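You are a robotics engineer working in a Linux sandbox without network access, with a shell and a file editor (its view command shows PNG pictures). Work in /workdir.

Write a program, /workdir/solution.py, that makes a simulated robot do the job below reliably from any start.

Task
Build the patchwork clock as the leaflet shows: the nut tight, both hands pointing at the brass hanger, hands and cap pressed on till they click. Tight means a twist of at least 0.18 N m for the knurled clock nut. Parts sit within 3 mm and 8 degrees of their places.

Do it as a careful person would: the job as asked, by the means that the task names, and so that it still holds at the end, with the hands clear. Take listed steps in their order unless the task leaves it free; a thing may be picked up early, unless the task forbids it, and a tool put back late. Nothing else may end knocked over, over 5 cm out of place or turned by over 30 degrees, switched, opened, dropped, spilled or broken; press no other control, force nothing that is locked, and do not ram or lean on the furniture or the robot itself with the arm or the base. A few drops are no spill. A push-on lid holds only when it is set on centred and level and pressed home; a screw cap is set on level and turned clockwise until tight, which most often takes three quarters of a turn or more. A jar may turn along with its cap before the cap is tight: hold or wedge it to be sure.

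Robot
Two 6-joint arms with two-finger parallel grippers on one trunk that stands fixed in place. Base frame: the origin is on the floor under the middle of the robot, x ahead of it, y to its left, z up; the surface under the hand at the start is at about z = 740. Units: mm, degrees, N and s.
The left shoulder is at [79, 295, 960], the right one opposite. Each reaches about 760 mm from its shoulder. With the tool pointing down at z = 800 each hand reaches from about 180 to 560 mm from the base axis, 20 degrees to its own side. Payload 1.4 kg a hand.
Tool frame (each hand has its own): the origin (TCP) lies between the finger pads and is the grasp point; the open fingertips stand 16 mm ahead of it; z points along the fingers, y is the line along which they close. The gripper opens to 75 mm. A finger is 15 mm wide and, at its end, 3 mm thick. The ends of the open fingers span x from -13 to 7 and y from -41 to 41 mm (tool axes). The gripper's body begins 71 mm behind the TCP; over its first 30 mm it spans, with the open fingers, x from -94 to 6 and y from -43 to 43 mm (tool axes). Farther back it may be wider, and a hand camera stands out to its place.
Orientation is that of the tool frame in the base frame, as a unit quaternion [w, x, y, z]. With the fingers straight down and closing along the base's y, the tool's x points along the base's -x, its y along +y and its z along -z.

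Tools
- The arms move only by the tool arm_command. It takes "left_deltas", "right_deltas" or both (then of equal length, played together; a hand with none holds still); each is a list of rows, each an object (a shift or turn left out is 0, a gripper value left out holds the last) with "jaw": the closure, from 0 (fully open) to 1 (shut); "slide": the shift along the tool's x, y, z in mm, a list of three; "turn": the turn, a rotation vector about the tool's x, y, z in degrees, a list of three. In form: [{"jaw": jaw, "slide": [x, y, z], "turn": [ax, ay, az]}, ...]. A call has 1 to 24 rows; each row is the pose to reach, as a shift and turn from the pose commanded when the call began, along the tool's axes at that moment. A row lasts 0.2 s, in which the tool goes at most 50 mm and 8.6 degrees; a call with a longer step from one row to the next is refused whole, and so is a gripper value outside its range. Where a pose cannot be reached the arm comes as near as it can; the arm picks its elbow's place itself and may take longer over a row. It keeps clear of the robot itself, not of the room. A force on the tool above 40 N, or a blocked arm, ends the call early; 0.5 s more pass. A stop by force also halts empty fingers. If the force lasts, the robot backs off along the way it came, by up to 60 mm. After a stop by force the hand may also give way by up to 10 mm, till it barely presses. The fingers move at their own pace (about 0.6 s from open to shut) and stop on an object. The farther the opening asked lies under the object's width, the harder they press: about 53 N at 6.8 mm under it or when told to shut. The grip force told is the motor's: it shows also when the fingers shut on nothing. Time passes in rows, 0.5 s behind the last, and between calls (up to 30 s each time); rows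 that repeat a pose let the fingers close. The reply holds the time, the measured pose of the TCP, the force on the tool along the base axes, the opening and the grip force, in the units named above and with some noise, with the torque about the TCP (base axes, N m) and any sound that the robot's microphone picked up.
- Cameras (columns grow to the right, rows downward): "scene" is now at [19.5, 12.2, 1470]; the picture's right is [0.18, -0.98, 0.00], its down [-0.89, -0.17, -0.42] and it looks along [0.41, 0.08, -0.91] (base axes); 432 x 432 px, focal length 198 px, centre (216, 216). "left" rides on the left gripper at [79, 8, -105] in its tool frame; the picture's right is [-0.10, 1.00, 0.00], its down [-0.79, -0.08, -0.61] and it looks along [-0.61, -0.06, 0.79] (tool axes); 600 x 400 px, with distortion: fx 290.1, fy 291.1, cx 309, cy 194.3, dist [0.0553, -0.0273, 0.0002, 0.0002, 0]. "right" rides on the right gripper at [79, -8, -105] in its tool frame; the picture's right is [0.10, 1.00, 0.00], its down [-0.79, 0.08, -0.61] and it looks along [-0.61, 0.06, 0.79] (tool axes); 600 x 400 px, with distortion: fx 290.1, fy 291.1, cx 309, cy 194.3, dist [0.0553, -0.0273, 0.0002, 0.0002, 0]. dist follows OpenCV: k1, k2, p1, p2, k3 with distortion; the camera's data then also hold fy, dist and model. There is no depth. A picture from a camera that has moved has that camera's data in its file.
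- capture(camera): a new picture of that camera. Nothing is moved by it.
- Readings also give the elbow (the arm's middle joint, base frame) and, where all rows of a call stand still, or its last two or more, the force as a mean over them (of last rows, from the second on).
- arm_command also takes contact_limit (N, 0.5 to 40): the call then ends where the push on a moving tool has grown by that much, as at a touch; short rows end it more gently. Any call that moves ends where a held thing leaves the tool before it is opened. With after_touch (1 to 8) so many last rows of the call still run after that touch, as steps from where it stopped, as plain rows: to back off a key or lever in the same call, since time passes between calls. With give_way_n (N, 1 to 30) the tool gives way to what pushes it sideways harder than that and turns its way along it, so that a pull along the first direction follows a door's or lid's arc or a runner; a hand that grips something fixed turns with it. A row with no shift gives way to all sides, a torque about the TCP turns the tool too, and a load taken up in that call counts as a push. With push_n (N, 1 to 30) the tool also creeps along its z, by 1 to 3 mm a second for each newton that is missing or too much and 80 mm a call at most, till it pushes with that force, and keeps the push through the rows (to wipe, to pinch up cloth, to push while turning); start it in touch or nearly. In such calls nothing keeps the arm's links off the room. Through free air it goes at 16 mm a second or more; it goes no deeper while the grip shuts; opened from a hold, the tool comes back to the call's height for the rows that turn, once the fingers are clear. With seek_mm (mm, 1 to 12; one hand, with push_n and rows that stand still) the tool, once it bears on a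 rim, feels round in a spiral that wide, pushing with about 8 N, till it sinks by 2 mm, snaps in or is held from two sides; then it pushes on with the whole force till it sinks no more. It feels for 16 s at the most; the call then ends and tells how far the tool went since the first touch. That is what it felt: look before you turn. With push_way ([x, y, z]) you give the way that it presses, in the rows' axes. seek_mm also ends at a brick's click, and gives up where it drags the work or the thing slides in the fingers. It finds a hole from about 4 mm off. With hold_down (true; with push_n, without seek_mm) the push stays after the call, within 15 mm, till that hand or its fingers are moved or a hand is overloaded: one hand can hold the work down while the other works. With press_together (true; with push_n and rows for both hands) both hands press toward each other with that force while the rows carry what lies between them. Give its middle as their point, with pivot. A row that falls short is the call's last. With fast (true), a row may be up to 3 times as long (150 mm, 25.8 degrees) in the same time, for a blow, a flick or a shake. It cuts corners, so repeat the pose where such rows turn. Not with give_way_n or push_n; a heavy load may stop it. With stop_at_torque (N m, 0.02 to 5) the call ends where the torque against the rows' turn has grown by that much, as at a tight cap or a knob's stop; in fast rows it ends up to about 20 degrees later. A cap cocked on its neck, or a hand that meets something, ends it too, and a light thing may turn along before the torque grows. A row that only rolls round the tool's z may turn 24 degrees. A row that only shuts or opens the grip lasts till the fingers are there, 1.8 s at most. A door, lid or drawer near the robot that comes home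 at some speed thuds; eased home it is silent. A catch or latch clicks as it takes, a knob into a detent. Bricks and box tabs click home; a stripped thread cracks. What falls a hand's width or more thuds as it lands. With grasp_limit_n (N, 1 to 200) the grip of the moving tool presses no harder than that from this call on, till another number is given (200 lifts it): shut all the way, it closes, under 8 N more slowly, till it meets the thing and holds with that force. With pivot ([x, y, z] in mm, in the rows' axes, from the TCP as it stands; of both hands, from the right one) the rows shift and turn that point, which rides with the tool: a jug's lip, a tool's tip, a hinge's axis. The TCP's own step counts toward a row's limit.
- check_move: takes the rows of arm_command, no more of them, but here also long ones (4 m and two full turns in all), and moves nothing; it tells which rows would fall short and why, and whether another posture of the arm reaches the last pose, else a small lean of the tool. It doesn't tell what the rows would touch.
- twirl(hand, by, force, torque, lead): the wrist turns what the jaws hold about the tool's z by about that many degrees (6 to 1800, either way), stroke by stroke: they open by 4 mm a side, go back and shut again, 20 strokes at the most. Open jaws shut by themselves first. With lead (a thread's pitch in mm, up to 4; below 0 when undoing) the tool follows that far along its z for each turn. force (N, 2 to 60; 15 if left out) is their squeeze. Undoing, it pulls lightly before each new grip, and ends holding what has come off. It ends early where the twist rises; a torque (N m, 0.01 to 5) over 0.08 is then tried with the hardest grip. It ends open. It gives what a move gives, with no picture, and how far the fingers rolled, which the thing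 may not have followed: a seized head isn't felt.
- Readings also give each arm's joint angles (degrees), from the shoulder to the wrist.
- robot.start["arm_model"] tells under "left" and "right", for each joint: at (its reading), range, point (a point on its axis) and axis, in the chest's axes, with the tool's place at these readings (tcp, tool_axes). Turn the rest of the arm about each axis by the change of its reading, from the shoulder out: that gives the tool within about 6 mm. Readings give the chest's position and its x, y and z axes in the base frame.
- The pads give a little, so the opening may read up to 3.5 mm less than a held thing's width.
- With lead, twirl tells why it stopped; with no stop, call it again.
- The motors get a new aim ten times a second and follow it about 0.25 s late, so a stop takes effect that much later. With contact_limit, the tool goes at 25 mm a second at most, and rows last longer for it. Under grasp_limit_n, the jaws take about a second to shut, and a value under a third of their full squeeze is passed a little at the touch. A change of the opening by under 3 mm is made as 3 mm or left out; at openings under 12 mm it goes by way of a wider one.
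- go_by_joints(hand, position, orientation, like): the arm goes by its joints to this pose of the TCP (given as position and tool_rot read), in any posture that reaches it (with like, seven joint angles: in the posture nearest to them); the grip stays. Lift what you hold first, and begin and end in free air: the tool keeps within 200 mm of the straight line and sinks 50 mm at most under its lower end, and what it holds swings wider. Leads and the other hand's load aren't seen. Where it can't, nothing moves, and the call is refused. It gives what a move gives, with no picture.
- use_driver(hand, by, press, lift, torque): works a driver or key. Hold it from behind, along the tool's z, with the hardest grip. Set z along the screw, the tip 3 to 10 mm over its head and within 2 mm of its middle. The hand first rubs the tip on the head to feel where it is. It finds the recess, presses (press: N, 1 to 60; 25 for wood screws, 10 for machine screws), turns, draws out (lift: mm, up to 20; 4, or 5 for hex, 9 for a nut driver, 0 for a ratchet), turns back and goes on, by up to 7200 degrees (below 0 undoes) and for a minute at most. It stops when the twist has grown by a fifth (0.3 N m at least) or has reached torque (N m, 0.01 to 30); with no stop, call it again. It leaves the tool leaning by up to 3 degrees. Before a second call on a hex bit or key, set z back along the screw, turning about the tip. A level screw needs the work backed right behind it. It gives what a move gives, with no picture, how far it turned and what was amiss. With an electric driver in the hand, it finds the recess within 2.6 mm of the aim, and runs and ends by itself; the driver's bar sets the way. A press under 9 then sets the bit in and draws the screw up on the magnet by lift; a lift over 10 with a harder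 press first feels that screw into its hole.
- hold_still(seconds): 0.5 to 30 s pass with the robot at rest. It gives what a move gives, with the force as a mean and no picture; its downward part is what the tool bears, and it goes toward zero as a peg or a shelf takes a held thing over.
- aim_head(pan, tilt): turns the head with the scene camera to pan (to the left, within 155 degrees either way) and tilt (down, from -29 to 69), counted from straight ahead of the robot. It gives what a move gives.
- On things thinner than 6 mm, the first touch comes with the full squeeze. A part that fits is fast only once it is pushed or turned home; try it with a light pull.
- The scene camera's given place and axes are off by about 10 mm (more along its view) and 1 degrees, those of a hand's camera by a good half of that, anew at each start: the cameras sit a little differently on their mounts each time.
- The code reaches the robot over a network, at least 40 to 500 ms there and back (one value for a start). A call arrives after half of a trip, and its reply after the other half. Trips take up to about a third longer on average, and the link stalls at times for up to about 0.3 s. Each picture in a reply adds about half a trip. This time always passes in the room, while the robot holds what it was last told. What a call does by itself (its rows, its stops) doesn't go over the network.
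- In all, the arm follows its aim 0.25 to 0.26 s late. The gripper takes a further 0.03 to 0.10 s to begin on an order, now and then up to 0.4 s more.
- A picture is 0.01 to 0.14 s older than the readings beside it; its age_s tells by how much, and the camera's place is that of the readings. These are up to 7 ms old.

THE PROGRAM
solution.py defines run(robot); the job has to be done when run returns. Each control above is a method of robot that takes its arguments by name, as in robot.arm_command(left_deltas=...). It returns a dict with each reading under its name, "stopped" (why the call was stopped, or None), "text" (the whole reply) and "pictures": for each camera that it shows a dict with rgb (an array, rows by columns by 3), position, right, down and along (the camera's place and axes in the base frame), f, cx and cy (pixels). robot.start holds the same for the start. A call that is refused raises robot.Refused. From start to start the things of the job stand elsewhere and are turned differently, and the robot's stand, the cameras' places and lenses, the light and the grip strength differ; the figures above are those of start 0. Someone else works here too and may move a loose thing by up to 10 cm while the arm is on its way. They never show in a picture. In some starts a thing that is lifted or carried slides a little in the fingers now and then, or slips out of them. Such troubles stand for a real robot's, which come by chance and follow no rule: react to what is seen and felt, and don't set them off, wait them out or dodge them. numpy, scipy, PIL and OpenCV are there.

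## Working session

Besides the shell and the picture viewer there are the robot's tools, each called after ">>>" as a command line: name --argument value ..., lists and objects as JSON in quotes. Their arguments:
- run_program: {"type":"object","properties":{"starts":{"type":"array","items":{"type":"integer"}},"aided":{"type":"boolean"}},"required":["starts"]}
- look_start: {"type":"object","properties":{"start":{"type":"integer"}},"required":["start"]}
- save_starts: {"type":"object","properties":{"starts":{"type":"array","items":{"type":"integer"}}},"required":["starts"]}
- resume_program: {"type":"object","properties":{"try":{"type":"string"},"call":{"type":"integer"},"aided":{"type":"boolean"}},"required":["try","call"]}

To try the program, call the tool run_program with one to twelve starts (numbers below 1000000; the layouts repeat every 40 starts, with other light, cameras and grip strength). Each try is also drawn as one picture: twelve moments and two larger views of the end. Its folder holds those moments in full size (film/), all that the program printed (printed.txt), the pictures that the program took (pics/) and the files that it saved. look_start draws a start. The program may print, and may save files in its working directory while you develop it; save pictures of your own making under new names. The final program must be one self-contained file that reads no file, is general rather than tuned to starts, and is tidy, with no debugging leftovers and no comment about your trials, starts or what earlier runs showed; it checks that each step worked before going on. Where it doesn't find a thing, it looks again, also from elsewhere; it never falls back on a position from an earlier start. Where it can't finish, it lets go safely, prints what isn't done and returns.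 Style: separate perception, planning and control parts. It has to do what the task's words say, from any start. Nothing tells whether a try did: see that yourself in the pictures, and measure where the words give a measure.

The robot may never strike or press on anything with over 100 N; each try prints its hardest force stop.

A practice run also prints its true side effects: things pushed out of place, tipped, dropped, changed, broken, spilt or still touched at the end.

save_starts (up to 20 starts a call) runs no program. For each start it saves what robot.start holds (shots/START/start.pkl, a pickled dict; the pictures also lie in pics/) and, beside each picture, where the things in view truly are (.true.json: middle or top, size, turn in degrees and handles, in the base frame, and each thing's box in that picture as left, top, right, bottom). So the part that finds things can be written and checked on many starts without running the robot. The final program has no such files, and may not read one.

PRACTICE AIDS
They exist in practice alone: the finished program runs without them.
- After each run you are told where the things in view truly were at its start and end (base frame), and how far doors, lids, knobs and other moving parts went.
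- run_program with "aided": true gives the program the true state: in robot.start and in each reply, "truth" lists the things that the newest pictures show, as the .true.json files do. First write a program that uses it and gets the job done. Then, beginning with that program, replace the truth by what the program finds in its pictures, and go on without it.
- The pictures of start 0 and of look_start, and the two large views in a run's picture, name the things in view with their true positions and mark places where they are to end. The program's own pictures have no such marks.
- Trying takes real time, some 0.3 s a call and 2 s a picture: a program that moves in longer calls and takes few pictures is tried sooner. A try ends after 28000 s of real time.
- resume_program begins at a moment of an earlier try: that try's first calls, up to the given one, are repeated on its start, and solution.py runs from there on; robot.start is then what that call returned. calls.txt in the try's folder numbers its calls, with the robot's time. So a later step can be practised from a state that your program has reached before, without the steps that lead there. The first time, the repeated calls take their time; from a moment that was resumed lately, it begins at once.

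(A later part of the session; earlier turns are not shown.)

```bash
cd /workdir && ls runs | grep 054 && cat final.py && cat cm.py && cat runs/054_start39/printed.txt | tail -40
```

```text
054_start100
054_start101
054_start32
054_start33
054_start34
054_start35
054_start36
054_start37
054_start38
054_start39
054_start66
054_start69
"""final.py RUN [k]: the k-th last hand picture of each start, cropped on the clock"""
import sys,glob,re,cv2,numpy as np
k=int(sys.argv[2]) if len(sys.argv)>2 else 1
ims=[]
for d in sorted(glob.glob(f'/workdir/runs/{sys.argv[1]}_*'),key=lambda d:int(d.split('start')[1])):
    fs=sorted(glob.glob(d+'/pics/*.png'),key=lambda f:int(re.search(r'/(\d+)_\w+\.png',f)[1]))
    im=cv2.imread(fs[-k]);hsv=cv2.cvtColor(im,cv2.COLOR_BGR2HSV)
    m=((hsv[...,1]>90)&(hsv[...,2]>60)).astype(np.uint8);m=cv2.morphologyEx(m,cv2.MORPH_CLOSE,np.ones((21,21)));m=cv2.morphologyEx(m,cv2.MORPH_OPEN,np.ones((25,25)))
    n,l,st,c=cv2.connectedComponentsWithStats(m);i=1+st[1:,4].argmax();x,y,w,h=st[i,:4];r=int(max(w,h)*0.68)
    M=np.float32([[200/r,0,200-(x+w/2)*200/r],[0,200/r,200-(y+h/2)*200/r]])
    im=cv2.warpAffine(im,M,(400,400),flags=cv2.INTER_CUBIC);cv2.putText(im,d.split('_')[-1],(3,16),0,.6,(0,0,255),2);ims.append(im)
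while len(ims)%4: ims.append(ims[0]*0)
cv2.imwrite('/workdir/tmp/a.png',np.vstack([np.hstack(ims[k:k+4]) for k in range(0,len(ims),4)]))
"""cm.py RUN_startN n,n,n [box] : crops of a clean run's pictures"""
import sys,glob,cv2,numpy as np
run,ns=sys.argv[1],sys.argv[2].split(',');box=eval(sys.argv[3]) if len(sys.argv)>3 else (150,0,480,300)
ims=[]
for n in ns:
    f=glob.glob(f'runs/{run}/pics/{int(n):03d}_*.png')[0];im=cv2.imread(f)[box[1]:box[3],box[0]:box[2]]
    im=cv2.resize(im,None,fx=440/im.shape[1],fy=440/im.shape[1],interpolation=cv2.INTER_CUBIC);cv2.putText(im,n,(3,16),0,.6,(0,0,255),2);ims.append(im)
while len(ims)%4: ims.append(ims[0]*0)
cv2.imwrite('tmp/a.png',np.vstack([np.hstack(ims[k:k+4]) for k in range(0,len(ims),4)]))
the plate is not where it was; trying again
the plate is not where it was; trying again
the plate is not where it was; trying again
the plate is not where it was; trying again
the plate is not where it was; trying again
the plate is not where it was; trying again
the plate is not where it was; trying again
the plate is not where it was; trying again
stopping: there is no headway with the medallion
not done: fitting the medallion, fitting the nut, fitting the hour hand, fitting the minute hand, fitting the cap
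```

```bash
cd /workdir && python final.py 054 1 && tail -90 runs/054_start39/calls.txt | cut -c1-220; ls runs/054_start39/pics | tail -40
```

```text
601 1293.3 s capture
602 1297.5 s arm_command
603 1297.7 s capture
604 1300.1 s arm_command
605 1302.0 s arm_command
606 1304.7 s arm_command
607 1310.2 s arm_command
608 1314.5 s arm_command
609 1315.6 s arm_command
610 1316.9 s arm_command
611 1318.0 s arm_command
612 1321.7 s arm_command
613 1325.2 s arm_command
614 1325.3 s capture
615 1330.0 s arm_command
616 1330.2 s capture
617 1335.8 s arm_command
618 1337.1 s arm_command
619 1337.3 s capture
620 1345.9 s arm_command
621 1346.1 s capture
622 1348.0 s go_by_joints
623 1353.3 s arm_command
624 1353.5 s capture
625 1358.1 s arm_command
626 1358.3 s capture
627 1363.0 s arm_command
628 1363.2 s capture
629 1372.1 s arm_command
630 1372.2 s capture
631 1374.2 s go_by_joints
632 1377.1 s arm_command
633 1377.3 s capture
634 1382.1 s arm_command
635 1382.3 s capture
636 1387.9 s arm_command
637 1389.2 s arm_command
638 1389.4 s capture
639 1398.1 s arm_command
640 1398.3 s capture
641 1400.2 s go_by_joints
642 1403.1 s arm_command
643 1403.2 s capture
644 1408.1 s arm_command
645 1408.3 s capture
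646 1413.9 s arm_command
647 1415.2 s arm_command
648 1415.4 s capture
649 1424.1 s arm_command
650 1424.3 s capture
651 1426.3 s go_by_joints
652 1431.6 s arm_command
653 1431.8 s capture
654 1436.4 s arm_command
655 1436.6 s capture
656 1441.3 s arm_command
657 1441.5 s capture
658 1450.5 s arm_command
659 1450.7 s capture
660 1452.8 s go_by_joints
661 1455.7 s arm_command
662 1455.9 s capture
663 1460.7 s arm_command
664 1460.9 s capture
665 1466.6 s arm_command
666 1467.9 s arm_command
667 1468.1 s capture
668 1477.0 s arm_command
669 1477.2 s capture
670 1479.4 s go_by_joints
671 1482.5 s arm_command
672 1482.7 s capture
673 1487.5 s arm_command
674 1487.7 s capture
675 1493.3 s arm_command
676 1494.6 s arm_command
677 1494.8 s capture
678 1503.6 s arm_command
679 1503.8 s capture
680 1505.8 s go_by_joints
681 1511.1 s arm_command
682 1511.2 s capture
683 1515.9 s arm_command
684 1516.1 s capture
685 1520.7 s arm_command
686 1520.9 s capture
687 1530.0 s arm_command
688 1530.2 s capture
689 1532.1 s go_by_joints
690 1537.4 s arm_command
699_left.json
699_left.png
701_left.json
701_left.png
704_left.json
704_left.png
706_left.json
706_left.png
709_left.json
709_left.png
711_left.json
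711_left.png
713_left.json
713_left.png
715_left.json
715_left.png
718_left.json
718_left.png
720_left.json
720_left.png
723_left.json
723_left.png
726_left.json
726_left.png
729_left.json
729_left.png
731_left.json
731_left.png
734_left.json
734_left.png
736_left.json
736_left.png
739_left.json
739_left.png
741_left.json
741_left.png
743_left.json
743_left.png
745_left.json
745_left.png
```

View /workdir/tmp/a.png

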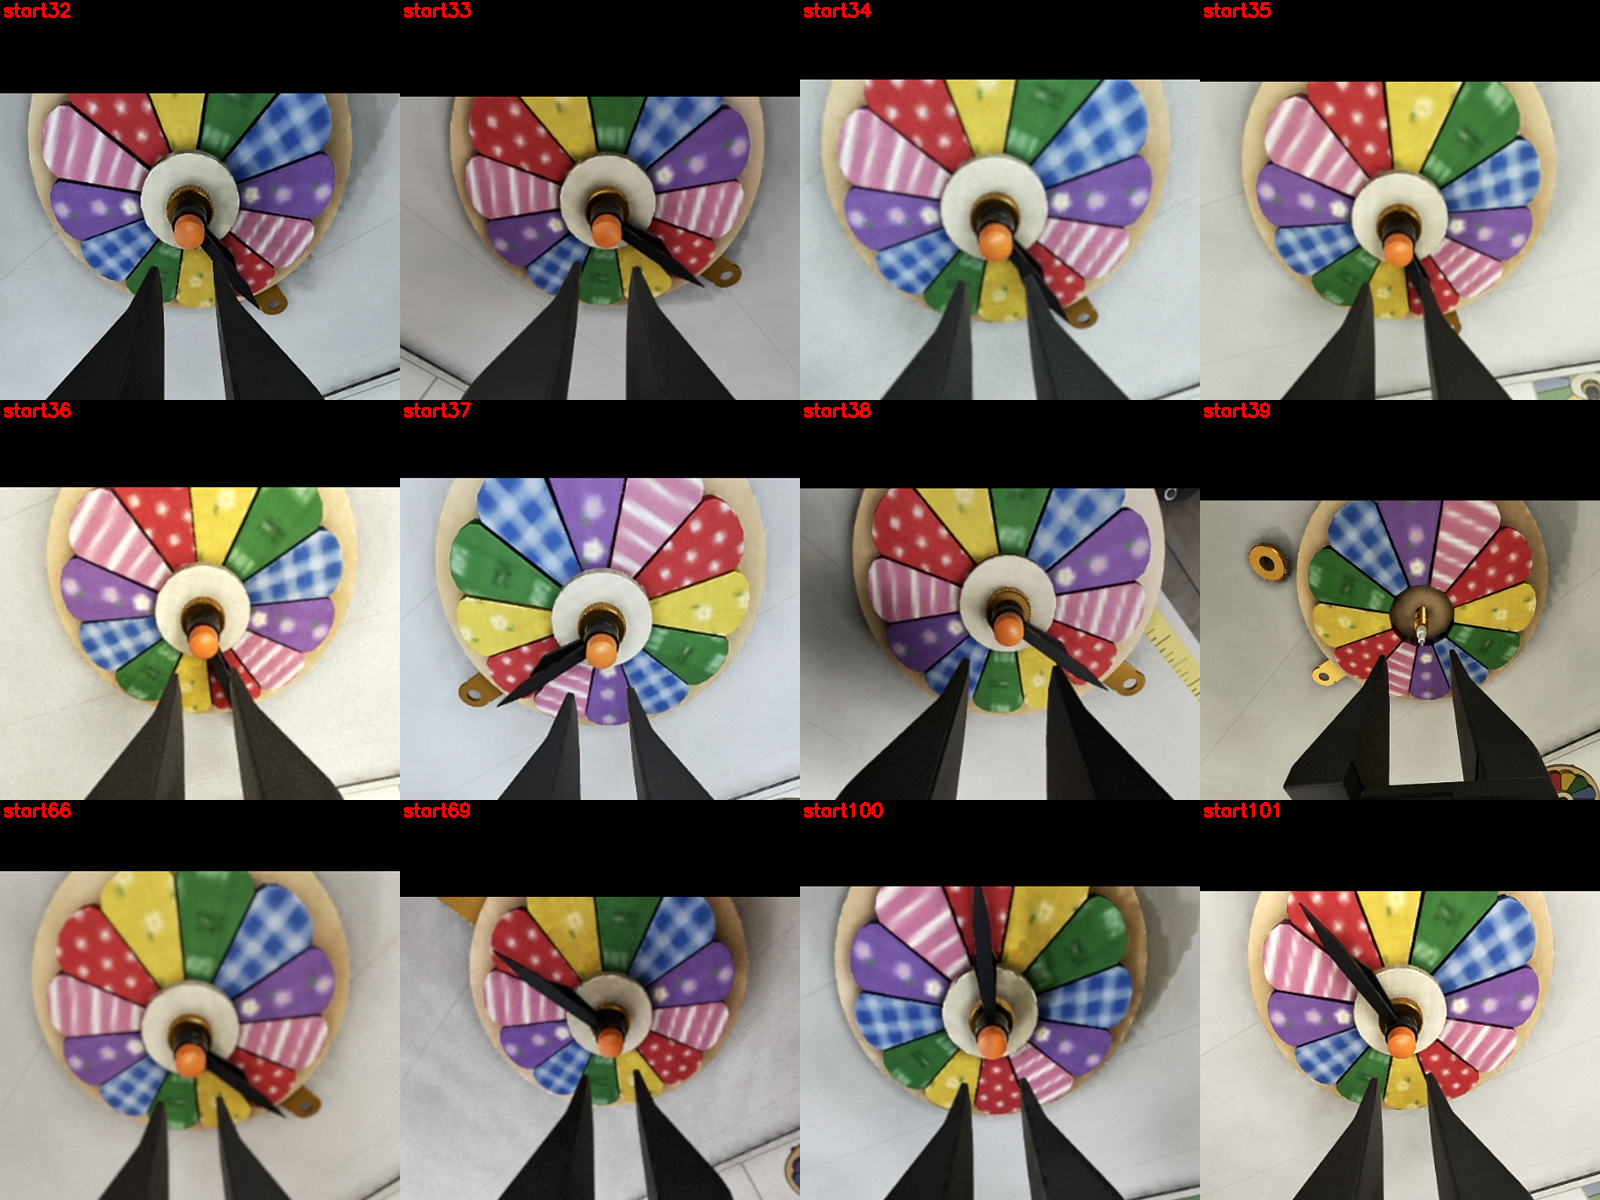

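```bash
cd /workdir && grep -n "def \|^class " src/f_task.py | head -120; grep -n "not where it was" src/*.py
```

```text
6:class Hold:
9:    def __init__(self, arm, part, grip, pose, height_spread):
15:    def is_empty(self):
19:    def where(self):
22:    def tool_for(self, pose):
25:    def correct_height(self, error):
31:    def fit(self, view, behind, start, spread, reaches):
37:    def measure(self, view, behind=()):
39:        def merit(slid):                # a part slides up or down far more readily than sideways
58:class Builder:
69:    def __init__(self, robot):
78:    def heard_click(self):
82:    def forget_sounds(self):
86:    def note_fast(self, kind):
92:    def travel(self, arm, tool, opening=None):
102:    def park(self, arm):
107:    def use(self, arm):
115:    def look_from(self, arm, tools):
127:    def sweep(self, arm, shift=0.0):
131:    def take_stock(self):
152:    def calibrate(self, views):
185:    def list_parts(self, views, kinds):
189:        def behind(kind):
192:        def is_new(seen):
206:    def look_around(self, target, count=3):
215:    def inspect(self, kind, place):
230:    def search(self, kind):
250:    def uncover(self, kind):
263:    def review_plate(self):
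281:    def plate_sightings(self, views):
287:    def shows_seated(self, sightings, kind, seat):
302:    def check_seat(self, arm, kind, seat):
314:    def sight_part(self, arm, part):
346:    def sight_plate(self, view, near=False):
360:    def observe(self, near=True):
368:    def straddle(self, arm, kind, pose, grip):
384:    def take_hold(self, arm, part, grip, pose, height_spread):
394:    def pick(self, part, stance):
428:    def release(self, gap=8.0):
435:    def set_down(self, pose, blindly=False):
447:    def pull_in(self, part):
468:    def feel_for(self, search, point, mouth, depth, strokes):
476:        def offset():
498:    def fit_petal(self, seat, stance):
525:    def lift_out(self, part, seat):
555:    def aim_at_shaft(self, stance):
565:    def thread_on(self):
581:    def lower(self, centring):
591:    def bring_down(self, stance):
608:    def fit_on_shaft(self, seat, stance):
625:    def push_till_click(self, arm, point, most):
636:    def press_on(self, kind):
660:    def reach_down(self, stance, opening):
669:    def grip_on_shaft(self, stance, force):
681:    def let_go(arm, opening, height=HOVER):
686:    def set_hand(self, kind):
699:    def snug_up(self, arm, middle):
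710:    def tighten(self):
736:    def slide_plate(self, place):
751:    def height_held(self):
754:    def plan(self, kind, seats):
768:    def carry(self, kind):
784:    def carry_out(self, plan):
797:    def make_room(self):
811:    def free_hands(self):
827:    def work_on(self, kind, turn):
846:    def attempt(self, step, *arguments):
858:    def build(self):
870:    def report(self):
875:    def withdraw(self):
887:def run(robot):
src/e_control.py:15:    """A loose part is not where it was seen."""
src/f_task.py:357:            raise Trouble("the plate is not where it was")
```

```bash
cd /workdir && ls runs/054_start39/pics/*.png | tail -70 | xargs -n1 basename | tr '\n' ' '; sed -n 560,606p runs/054_start39/calls.txt; ls runs/054_start39
```

```text
496_right.png 499_right.png 502_right.png 507_right.png 512_left.png 514_left.png 523_left.png 527_left.png 539_right.png 541_right.png 546_right.png 552_right.png 556_right.png 559_right.png 562_right.png 565_right.png 572_right.png 575_right.png 578_right.png 586_right.png 590_right.png 594_right.png 597_right.png 600_right.png 605_right.png 612_left.png 614_left.png 620_left.png 625_left.png 629_left.png 632_left.png 635_left.png 643_left.png 649_left.png 651_left.png 653_left.png 655_left.png 657_left.png 668_left.png 671_left.png 674_left.png 676_left.png 679_left.png 681_left.png 683_left.png 685_left.png 688_left.png 690_left.png 693_left.png 695_left.png 699_left.png 701_left.png 704_left.png 706_left.png 709_left.png 711_left.png 713_left.png 715_left.png 718_left.png 720_left.png 723_left.png 726_left.png 729_left.png 731_left.png 734_left.png 736_left.png 739_left.png 741_left.png 743_left.png 745_left.png 560 1209.2 s arm_command
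561 1209.4 s capture
562 1212.2 s arm_command
563 1214.1 s arm_command
564 1216.0 s arm_command
565 1218.0 s arm_command
566 1220.4 s arm_command
567 1220.5 s capture
568 1221.8 s arm_command
569 1224.3 s arm_command
570 1229.8 s arm_command
571 1231.1 s arm_command
572 1231.3 s capture
573 1233.9 s arm_command
574 1235.6 s arm_command
575 1238.7 s arm_command
576 1238.9 s capture
577 1241.5 s arm_command
578 1244.6 s arm_command
579 1244.8 s capture
580 1247.4 s arm_command
581 1250.5 s arm_command
582 1250.6 s capture
583 1253.0 s arm_command
584 1256.1 s arm_command
585 1257.2 s arm_command
586 1258.5 s arm_command
587 1259.6 s arm_command
588 1263.1 s arm_command
589 1263.3 s capture
590 1264.9 s arm_command
591 1266.0 s arm_command
592 1269.5 s arm_command
593 1270.4 s go_by_joints
594 1275.9 s arm_command
595 1276.1 s capture
596 1281.5 s arm_command
597 1281.7 s capture
598 1285.2 s arm_command
599 1285.4 s capture
600 1293.2 s arm_command
601 1293.3 s capture
602 1297.5 s arm_command
603 1297.7 s capture
604 1300.1 s arm_command
605 1302.0 s arm_command
606 1304.7 s arm_command
calls.txt
film
film.png
pics
printed.txt
solution.py
```

```bash
cd /workdir && sed -n 255,370p src/f_task.py; sed -n 655,900p src/f_task.py
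```

```text
        try:
            for _ in range(8):
                if not self.make_room():
                    break
        finally:
            scene.loose.remove(suspect)
        self.inspect(kind, suspect.pose.p)

    def review_plate(self):
        """Finds the plate anew and strikes off the parts that no longer sit on it."""
        scene = self.scene
        for _ in range(2):
            views = self.look_around(scene.level_plate.p)
            plate = plate_in_views(views, scene.plate, scene.built)
            if plate is None:
                continue
            before, scene.plate = scene.plate, plate
            if flat_distance(before.p, scene.plate.p) < 30:
                sightings = self.plate_sightings(views)
                for kind, seat in scene.doubtful():
                    if sightings and not self.shows_seated(sightings, kind, seat) and kind not in scene.fast:
                        scene.built.remove((kind, seat))
                        scene.skews.pop(kind, None)
                return
        raise Trouble("the plate is nowhere to be seen")

    def plate_sightings(self, views):
        """The pictures that show the plate, each with the plate's pose as seen in it."""
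        scene = self.scene
        fits = [refit_plate(view, scene.level_plate, scene.built) for view in views]
        return [(view, fit.pose) for view, fit in zip(views, fits) if fit.agreement > 0.5]

    def shows_seated(self, sightings, kind, seat):
        """Whether a sighting shows a part on its seat; for a petal, half of them must. Notes how well a hand points."""
        scene, count, skews = self.scene, 0, []
        slack = 0 if kind.is_petal or kind in scene.fast else (FREE_DROPS[kind] - seat.p[2]) / 2
        for view, plate in sightings:
            pose = plate @ seat.raised(slack)
            stands_proud = len(scene.neighbours(seat)) == 2 and overspill(view, kind, pose) > 35
            count += not stands_proud and shows_in_pose(view, kind, pose, scene.screens(plate, kind, pose, view.camera.p))
            skew = blade_skew(view, kind, pose) if kind.is_hand else None
            if skew is not None:
                skews.append(skew)
        if skews:
            scene.skews[kind] = float(np.median(skews))
        return count >= max(kind.is_petal * len(sightings) / 2, 1)

    def check_seat(self, arm, kind, seat):
        """Makes sure, from above a part that the arm has just left, that it sits in its place."""
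        scene, view = self.scene, arm.look()
        scene.skews.pop(kind, None)
        self.sight_plate(view)
        if self.shows_seated([(view, scene.plate)], kind, seat) or kind in scene.fast:
            return
        if len(scene.neighbours(seat)) == 2:        # from farther off, a petal wedged in a gap would pass for seated
            scene.built.remove((kind, seat))
            scene.loose.append(Part(kind, scene.level_plate @ seat.raised(RIB_HEIGHT)))
        raise Trouble(f"the {kind.name} does not seem to sit in its place")

    def sight_part(self, arm, part):
        """Finds a part from the pose in which the arm hovers over it."""
        view, known, decoys = arm.look(), part.pose, self.scene.decoys(part.kind)
        self.last_seen = known
        if part.on_table:
            fits = find_parts(view, part.kind, TABLE_HEIGHT, lambda p: flat_distance(p, known.p) < 130, decoys)
            fits = [fit for fit in fits if all(flat_distance(fit.pose.p, other.pose.p) > 20
                                               for other in self.scene.loose if other is not part)]
            if not fits and not part.kind.is_petal:         # it may not stand out from the shadow around it
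                fit = fit_part(view, part.kind, known, [6, 6, 0.1, 0.3, 0.3, 3], (), (10, 6, 3, 2))
                mistaken = is_other_hand(view, part.kind, fit.pose, view.hidden())
                fits = [fit] if fit.agreement > 0.55 and fit.visible > 0.45 and not mistaken else []
        else:
            fit = fit_part(view, part.kind, known, [6, 6, 2, 5, 5, 6], (), (10, 6, 3, 2))
            fits = [fit] if fit.agreement > 0.35 else []
        if not fits:
            self.scene.loose.remove(part)
            raise Moved(f"the {part.kind.name} is no longer there")
        pose = min(fits, key=lambda fit: flat_distance(fit.pose.p, known.p)).pose
        if not part.on_table:
            part.pose, change = pose, known.step_to(pose)
            if np.linalg.norm(change[:3]) > 8 or np.linalg.norm(change[3:]) > 10:
                raise Moved(f"the {part.kind.name} has moved")
            return pose
        part.pose = level_pose([*pose.p[:2], TABLE_HEIGHT], known.yaw if part.kind.is_round else pose.yaw)
        if shows_slot(view, part.kind, part.kind.overturned(pose)) > 0.5:
            part.pose = part.kind.overturned(part.pose)
            raise Moved(f"the {part.kind.name} lies upside down")
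        if flat_distance(pose.p, known.p) > 15 or abs(wrap(part.pose.yaw - known.yaw)) > 8:
            raise Moved(f"the {part.kind.name} has moved")
        return Pose(pose.p, part.pose.R)

    def sight_plate(self, view, near=False):
        """Refits the plate as this arm sees it now."""
        scene = self.scene
        others = self.hold.kind.at(view.tool @ self.hold.pose) if self.hold else []
        fits = []
        if near:
            fits.append(fit_plate(view, scene.plate, [2, 2, 1.5, 0.3, 0.3, 0.5], scene.built, others, (5, 3, 2)))
        if not fits or fits[0].agreement < 0.7:
            fits.append(refit_plate(view, scene.level_plate, scene.built, others))
        fit = max(fits, key=lambda fit: fit.agreement)
        if fit.agreement < 0.5 or fit.points < 40:
            raise Trouble("the plate is not where it was")
        scene.plate = fit.pose

    def observe(self, near=True):
        """One picture for both the held part and the plate."""
        hold, view = self.hold, self.hold.arm.look()
        self.sight_plate(view, near)
        hold.measure(view, self.scene.screens(self.scene.plate, hold.kind, hold.where, view.camera.p))

    # ---------------------------------------------------------------- taking up and setting down

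    def straddle(self, arm, kind, pose, grip):
        """Lands the open fingertips on the table, centred on a small part, and gives that part's pose."""
        for _ in range(3):
            raise Trouble(f"the {kind.name} does not click")
        self.note_fast(kind)
        arm.open(32)
        self.check_seat(arm, kind, SEATS[kind][0])

    def reach_down(self, stance, opening):
        """Takes the open fingers down to a stance at the shaft."""
        arm, scene = stance.arm, self.scene
        on_plate = scene.level_plate.inverse() @ stance.tool
        self.use(arm)
        self.travel(arm, (scene.plate @ on_plate).raised(HOVER + 8), opening)
        self.sight_plate(arm.look())
        arm.line((scene.plate @ on_plate).raised(2), 4)

    def grip_on_shaft(self, stance, force):
        """Centres the open fingers on the shaft and shuts them; gives the gripped thing's middle on the tool."""
        arm, scene = stance.arm, self.scene
        self.sight_plate(arm.look(), near=True)
        place = scene.plate(UP * (stance.pose.p[2] - FACE_HEIGHT))
        arm.poise(stance.grip.tool.inverse().p, place, (-1.2, 1.0), 2.0)
        arm.squeeze(force)
        if abs(arm.opening - stance.grip.span + 1.2) > 3:
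            raise Trouble("the fingers missed their hold at the shaft")
        return arm.tool.inverse()(place) * [1, 0, 1]

    @staticmethod
    def let_go(arm, opening, height=HOVER):
        arm.relax()
        arm.open(opening)
        arm.rise(height)

    def set_hand(self, kind):
        """Turns a hand that sits loosely on the shaft until it points at the hanger."""
        scene, seat = self.scene, SEATS[kind][0]
        found = seat_stances(scene, self.arms, kind, seat @ level_pose(UP, scene.skews[kind]))
        if not found:
            raise Trouble(f"the {kind.name} is out of reach")
        arm = found[0].arm
        self.reach_down(found[0], 32)
        middle = self.grip_on_shaft(found[0], 200)
        arm.twist(middle, -scene.skews[kind], 2)
        self.let_go(arm, 32)
        self.check_seat(arm, kind, seat)

    def snug_up(self, arm, middle):
        """Turns the gripped nut on by a few degrees at a time; tells whether it resists as a tight one does."""
        arm.press(middle, -self.NUT_PRESS * UP)
        for _ in range(5):
            if arm.kin.margin(arm.q) < 8:
                break
            arm.twist(middle, -7, self.NUT_PRESS)
            if arm.twist_felt > self.NUT_TWIST:
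                return arm.opening > 2 * NUT.radius - 4.5
        return False

    def tighten(self):
        """Turns the nut stroke by stroke, pressing the plate onto the table, until it is tight."""
        scene = self.scene
        stance, stroke = plan_strokes(scene, self.arms)
        if stance is None:
            raise Trouble("the nut is out of reach")
        arm, start = stance.arm, stance.tool
        self.reach_down(stance, 40)
        for _ in range(3000 // stroke):
            middle = self.grip_on_shaft(stance, 200)
            arm.press(middle, -self.NUT_PRESS * UP)
            try:
                arm.twist(middle, -stroke, self.NUT_PRESS, stop_at_torque=0.2)
            except Stopped:
                arm.get_in_step()
                if self.snug_up(arm, middle):
                    break
            arm.relax()
            arm.open(40)
            start = start.shifted(scene.plate(UP * NUT_GRIP_HEIGHT) - start(middle))
            arm.twist(middle, (bearing(start.R[:, 1]) - bearing(arm.tool.R[:, 1]) + 60) % 360 - 60, end=start)
        else:
            raise Trouble("the nut does not go tight")
        self.note_fast(NUT)
        self.let_go(arm, 40)

    def slide_plate(self, place):
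        """Takes the plate by its middle and slides it over the table."""
        scene = self.scene
        stance = plan_slide(scene, self.arms, place)
        if stance is None:
            raise Trouble("the plate is out of reach")
        arm, span = stance.arm, stance.grip.span
        self.reach_down(stance, min(span + 26, FULL_OPENING))
        self.grip_on_shaft(stance, 30)
        held, shift = arm.tool.inverse() @ scene.plate, (place - scene.plate.p) * [1, 1, 0]
        arm.line(arm.tool.shifted(shift + 5 * unit(shift)), 4, free=False)
        scene.plate = arm.tool @ held
        self.let_go(arm, span + 18, HOVER + 8)
        self.review_plate()

    def height_held(self):
        return (self.scene.plate.inverse() @ self.hold.where).p[2]

    def plan(self, kind, seats):
        """The best next carry that the robot's own body is not in the way of; None if there is none."""
        scene = self.scene
        while True:
            plan = plan_carry(scene, self.arms, [part for part in scene.loose if part.kind is kind], seats)
            if plan is None:
                return None
            self.use(plan.start.arm)
            blocked = [s for s in (plan.start, plan.end) if s.cramp
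                       and not s.arm.can_reach([s.hover, s.tool.raised(18), s.tool.shifted([-4, 0, -3])], s.grip.opening)]
            if not blocked:
                return plan
            scene.blocked += blocked

    def carry(self, kind):
        """Takes a part of this kind to its seat, or to a place from which that can be done."""
        scene = self.scene
        if scene.missing(kind):
            self.search(kind)
        parts = [part for part in scene.loose if part.kind is kind]
        wedged = [part for part in parts if scene.gap_at(kind, part.pose)]
        if wedged:
            self.lift_out(wedged[0], scene.gap_at(kind, wedged[0].pose))
        elif scene.free_seats(kind):
            plan = self.plan(kind, scene.free_seats(kind))
            if plan:
                self.carry_out(plan)
            else:
                self.pull_in(parts[0])

    def carry_out(self, plan):
        self.haven = plan.start.pose if plan.seat else plan.end.pose
        self.scene.setbacks.append(plan.start)
        self.pick(plan.part, plan.start)
        self.scene.setbacks[-1] = plan.end
        if plan.seat is None:
            self.set_down(plan.end.pose, blindly=not plan.part.on_table or plan.end.pose.tilt > 1)
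        elif plan.part.kind.is_petal:
            self.fit_petal(plan.seat, plan.end)
        else:
            self.fit_on_shaft(plan.seat, plan.end)
        self.scene.setbacks.pop()

    def make_room(self):
        """Does one thing toward a better place for the plate, if it needs one; tells whether it did."""
        scene = self.scene
        place, in_the_way = plan_shift(scene, self.arms)
        if place is None:
            return False
        for part in in_the_way:
            plan = plan_righting(scene, part, pick_stances(scene, self.arms, part), [place])
            if plan:
                self.carry_out(plan)
                return True
        self.slide_plate(place)
        return True

    def free_hands(self):
        """Backs both hands out of whatever they were doing; a part still held goes back onto the table."""
        for arm in self.arms:
            if not arm.in_step:
                arm.get_in_step()
            hold = self.hold if self.hold and self.hold.arm is arm else None
            if hold and not hold.is_empty:
                arm.rise(max(FACE_HEIGHT + SHAFT_HEIGHT + 8 - hold.where.p[2], 10) if not hold.kind.is_petal else 15)
                self.set_down(self.haven, blindly=True)
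            elif hold:
                self.last_seen, self.hold = hold.where, None
            if arm.tool(FINGERTIP)[2] < FACE_HEIGHT + SHAFT_HEIGHT + 10:
                if arm.opening < FULL_OPENING - 5:
                    arm.open(arm.opening + 6)
                arm.rise(HOVER)

    def work_on(self, kind, turn):
        """Does the next thing toward finishing a step. A hand can't be turned once it has clicked home."""
        scene = self.scene
        if scene.unfinished()[:1] != [kind]:
            return
        if scene.free_seats(kind):
            if not self.make_room():
                self.carry(kind)
        elif kind is NUT:
            self.tighten()
        elif self.heard_click:
            self.note_fast(kind)
        elif abs(scene.skews.get(kind, 0)) > min(3.5 + 0.5 * turn, self.HAND_SKEW - 1):
            self.set_hand(kind)
        else:
            self.press_on(kind)
        petals_done = kind.is_petal and MEDALLION in scene.unfinished()[:1]
        self.in_doubt = petals_done or (kind.is_hand and not scene.free_seats(kind))    # a finger often hides a blade

    def attempt(self, step, *arguments):
        """Tries a step, after sorting things out if the one before went wrong."""
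        try:
            if self.in_doubt:
                self.free_hands()
                self.review_plate()
                self.in_doubt = False
            step(*arguments)
        except Trouble as trouble:
            print(f"{trouble}; trying again")
            self.in_doubt = self.in_doubt or not isinstance(trouble, Moved)

    def build(self):
        """Finds the parts that have not shown yet, then works on the first unfinished step until all are done."""
        scene, turns = self.scene, dict.fromkeys(KINDS, 0)
        for kind in filter(scene.missing, KINDS):
            self.attempt(self.search, kind)
        while scene.unfinished():
            kind = scene.unfinished()[0]
            turns[kind] += 1
            if turns[kind] > self.TURNS * kind.count:
                raise Trouble(f"there is no headway with the {kind.name}")
            self.attempt(self.work_on, kind, turns[kind])

    def report(self):
        left = [f"fitting the {kind.name}" for kind in self.scene.unfinished()]
        left += [f"pointing the {kind.name}" for kind, skew in self.scene.skews.items() if abs(skew) > self.HAND_SKEW]
        return "not done: " + ", ".join(left) if left else "the clock is built"

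    def withdraw(self):
        """Leaves both hands empty and clear of the work."""
        for _ in range(3):
            try:
                self.free_hands()
                for arm in self.arms:
                    self.park(arm)
                return
            except Trouble as trouble:
                print(trouble)


def run(robot):
    builder = Builder(robot)
    try:
        builder.take_stock()
        builder.build()
    except Trouble as trouble:
        print(f"stopping: {trouble}")
    builder.withdraw()
    print(builder.report())
```

```bash
cd /workdir && python cm.py 054_start39 643,649,651,653,655,657,668,671,674,676,679,681,683,685,688,690 "(0,0,600,400)"
```

```text
(no output)
```

View /workdir/tmp/a.png

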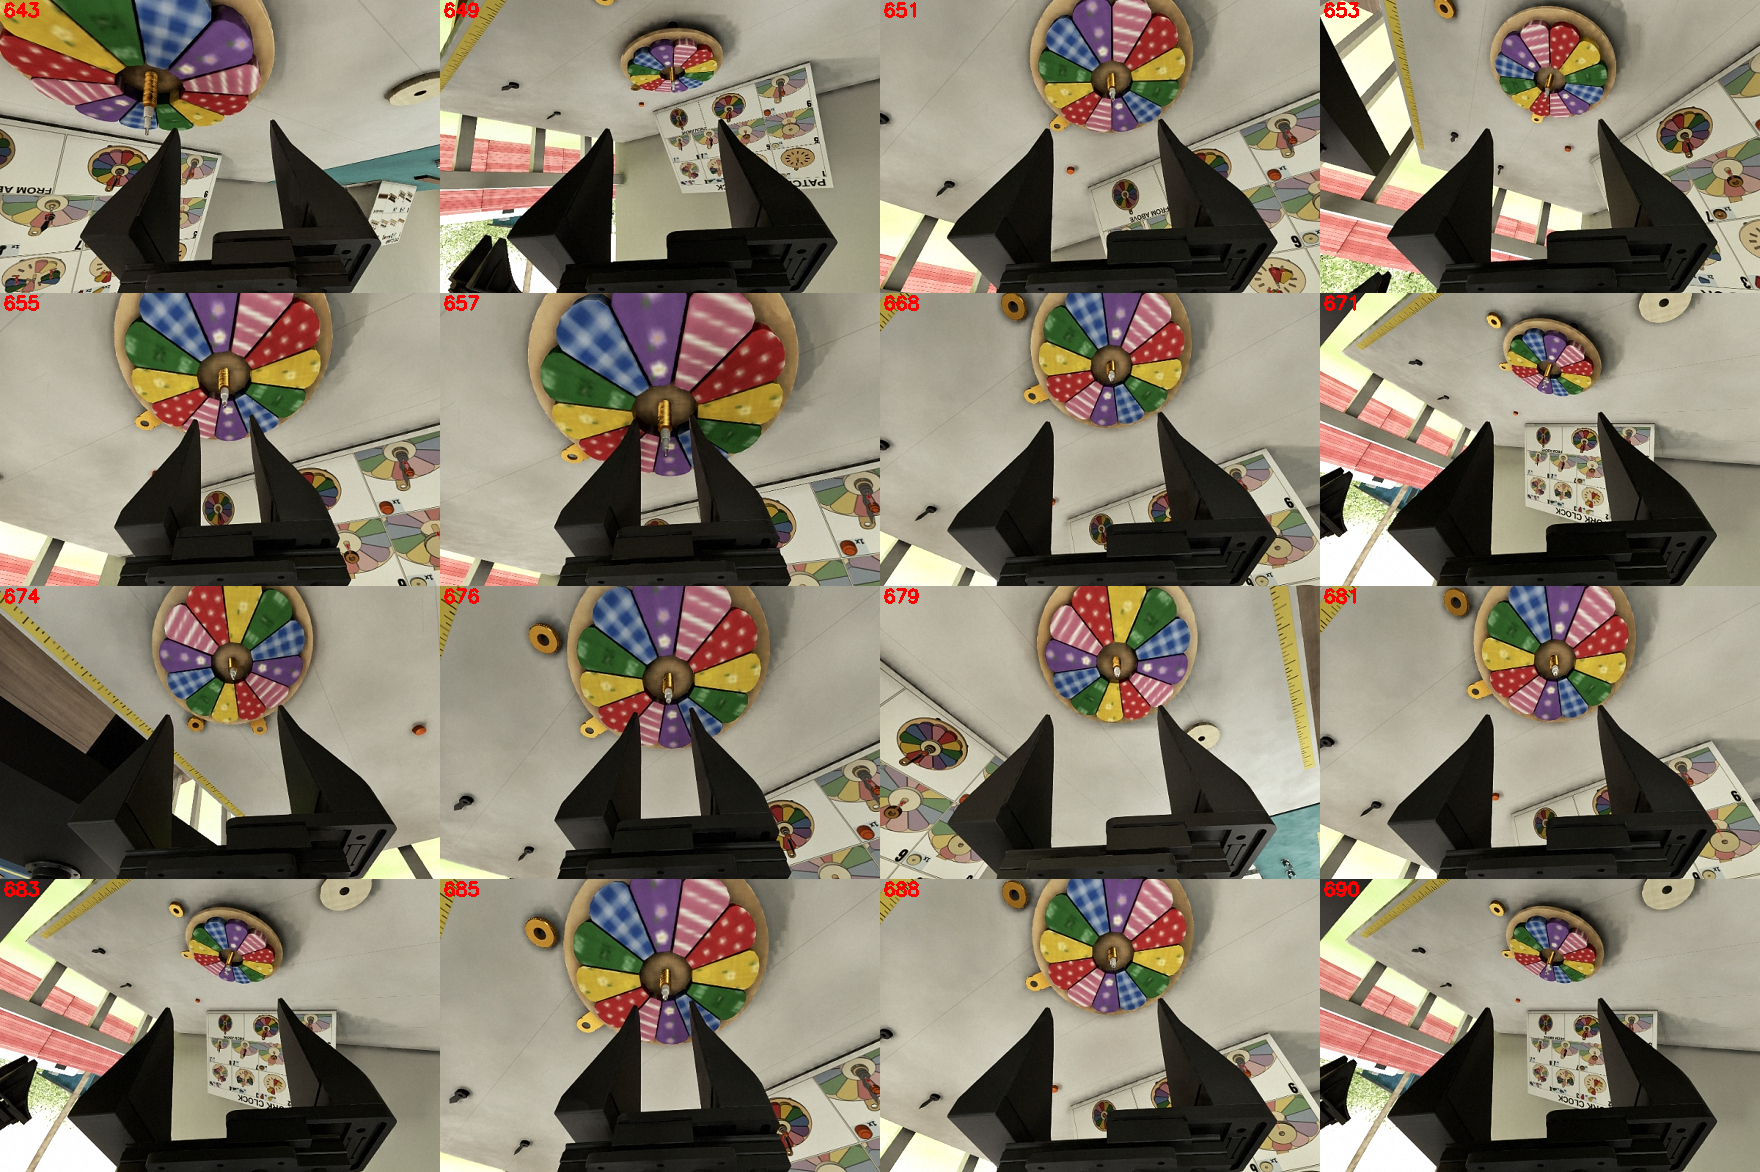

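```bash
cd /workdir && cat dev.py | head -120; grep -n "def \|^class " src/c_perception.py; cat runs/054_start39/pics/676_left.json
```

```text
import glob,pickle,json,sys
_src=''.join(open(f).read() for f in sorted(glob.glob('/workdir/src/*.py')))
exec(compile(_src,'SRC','exec'))
open('/workdir/tmp/SRC.py','w').write(_src)
from mont import mont
np.set_printoptions(precision=2,suppress=True,linewidth=200)
def rundir(run): return sorted(glob.glob(f'/workdir/runs/{run}*'),key=len)[0]
def load(run): return pickle.load(open(glob.glob(f'/workdir/runs/{run}*/log.pkl')[0],'rb'))
def draw(view,items,scale=3):
    im=cv2.resize(np.ascontiguousarray(view.raw[...,::-1]),None,fx=scale,fy=scale,interpolation=cv2.INTER_CUBIC)
    for solids,pose,col in items:
        for s in solids:
            u=(view.project(pose(s))+.5)*scale-.5
            cv2.polylines(im,[cv2.convexHull(np.round(np.clip(u,-9000,9000)*8).astype(np.int32))],True,col,1,cv2.LINE_AA,3)
    return im
def crop(im,view,p,w,h,scale=3):
    u=(view.project(p)*scale).astype(int);x=int(np.clip(u[0]-w//2,0,im.shape[1]-w));y=int(np.clip(u[1]-h//2,0,im.shape[0]-h));return im[y:y+h,x:x+w]
exec(open('/workdir/harness.py').read())
def replies(run):
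    f=open(rundir(run)+'/replies.pkl','rb');out={}
    while True:
        try: n,name,kw,r=pickle.load(f)
        except EOFError: return out
        r['name'],r['kw']=name,kw
        if name=='capture': r={**{k:v for k,v in out[n-1].items() if k.startswith(('left','right'))},**r}
        out[n]=r
def state(run,n): return load_state(open(f'{rundir(run)}/state_{n}.pkl','rb').read())
def view_of(arm,r):
    arm.note(r);p=dict(r['pictures'][arm.side]);p['rgb']=cv2.imdecode(p['rgb'],1)
    return View(p,arm.reading,arm.tool,arm.mount,arm.opening,arm.white)
import os,re as _re
def checkpoints(run): return sorted(int(_re.search(r'\d+',f)[0]) for f in os.listdir(rundir(run)) if f.startswith('state'))
def state_before(run,n): return state(run,max(c for c in checkpoints(run) if c<=n))
11:def ramp(x, middle, width):
15:def sample(image, uv):
20:def fill_hulls(outlines, shape):
27:def table_colour(rgb, guess=None):
41:class View:
44:    def __init__(self, picture, reading, tool, mount, opening, white):
56:    def place(self, tool, mount):
68:    def local(self, points):
71:    def lens(self, X):
81:    def project(self, points):
84:    def rays(self, uv):
89:    def on_plane(self, uv, height):
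94:    def inside(self, uv, border=4):
97:    def mask(self, solids, grow=0):
104:    def hidden(self, solids=(), grow=3):
108:    def covered(self, mask, uv):
112:    def likeness(self, colour):
129:def outline_samples(view, solid, pose, spacing):
146:def find_edges(view, likeness, uv, normals, reach):
168:class Feature:
171:    def __init__(self, solid, likeness, hidden, spacing=2.5):
175:class Fit:
178:    def __init__(self, pose, agreement=0.0, points=0, visible=0.0, information=None):
183:def match_outlines(view, features_at, pose, reach):
202:def fit_outlines(view, features_at, start, spread, reaches=(6, 3, 2), axes=np.eye(3)):
216:        def misfit(trial):
231:def part_features(view, kind, hidden):
240:    def features_at(pose):
249:def fit_part(view, kind, start, spread, behind=(), reaches=(6, 3, 2), axes=np.eye(3)):
254:def apparent_shift(view, solid, pose, other):
260:def shows_in_pose(view, kind, pose, behind):
272:def colour_share(view, kind, pose):
278:def overspill(view, kind, pose):
285:def blade_skew(view, kind, pose):
299:def fit_plate(view, start, spread, built=(), others=(), reaches=(6, 3, 2)):
309:    def features_at(pose):
321:def refit_plate(view, level, built, others=()):
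331:def find_plate(view, around, reach, built=()):
337:    def evidence(image, points):
370:def hanger_votes(view, plate):
378:def nearest_hour(plate, yaw):
383:def plate_in_views(views, expected, built):
393:def fit_fingers(views, nominal):
401:    def outline(view, mount):
408:    def contrast(mount):
426:        def misfit(x):
436:def blobs(mask, least):
445:def patch_pose(view, kind, pixels, height):
462:class Patch:
467:    def __init__(self, view, pixels, hidden):
475:    def overlap(self, solids):
481:    def share_of(self, kind, spot):
486:def colour_blobs(view, kind, hidden, least=12):
499:def find_tape(views):
515:def is_other_hand(view, kind, pose, hidden):
525:def find_parts(view, kind, height, wanted, behind=()):
558:def crossing(patches):
567:def fit_patches(kind, patches, point):
569:    def score(pose):
574:    def improved(pose):
592:def fit_in_views(views, kind, pose):
605:def shows_slot(view, kind, pose):
615:def right_side_up(views, kind, pose, likely_up):
622:def find_strays(views, kind, known, plate):
651:class Sighting:
654:    def __init__(self, kind):
657:    def add(self, view, fit):
664:    def pose(self):
669:    def is_sure(self):
676:def gather_sightings(views, kinds, plate, behind):
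680:        def wanted(point):
696:def calibrate(arms, sightings):
701:    def terms_of(arm, view, fit):
708:    def models(x):
712:    def misses(x, terms):
716:    def misfit(x):
{"position": [348.0, 177.5, 956.7], "right": [0.7161, 0.6969, -0.0384], "down": [0.575, -0.5578, 0.5985], "along": [0.3957, -0.4506, -0.8001], "f": 290.1, "cx": 309.0, "cy": 194.3, "fy": 291.1, "dist": [0.0553, -0.0273, 0.0002, 0.0002, 0], "model": "radial", "age_s": 0.025}
```

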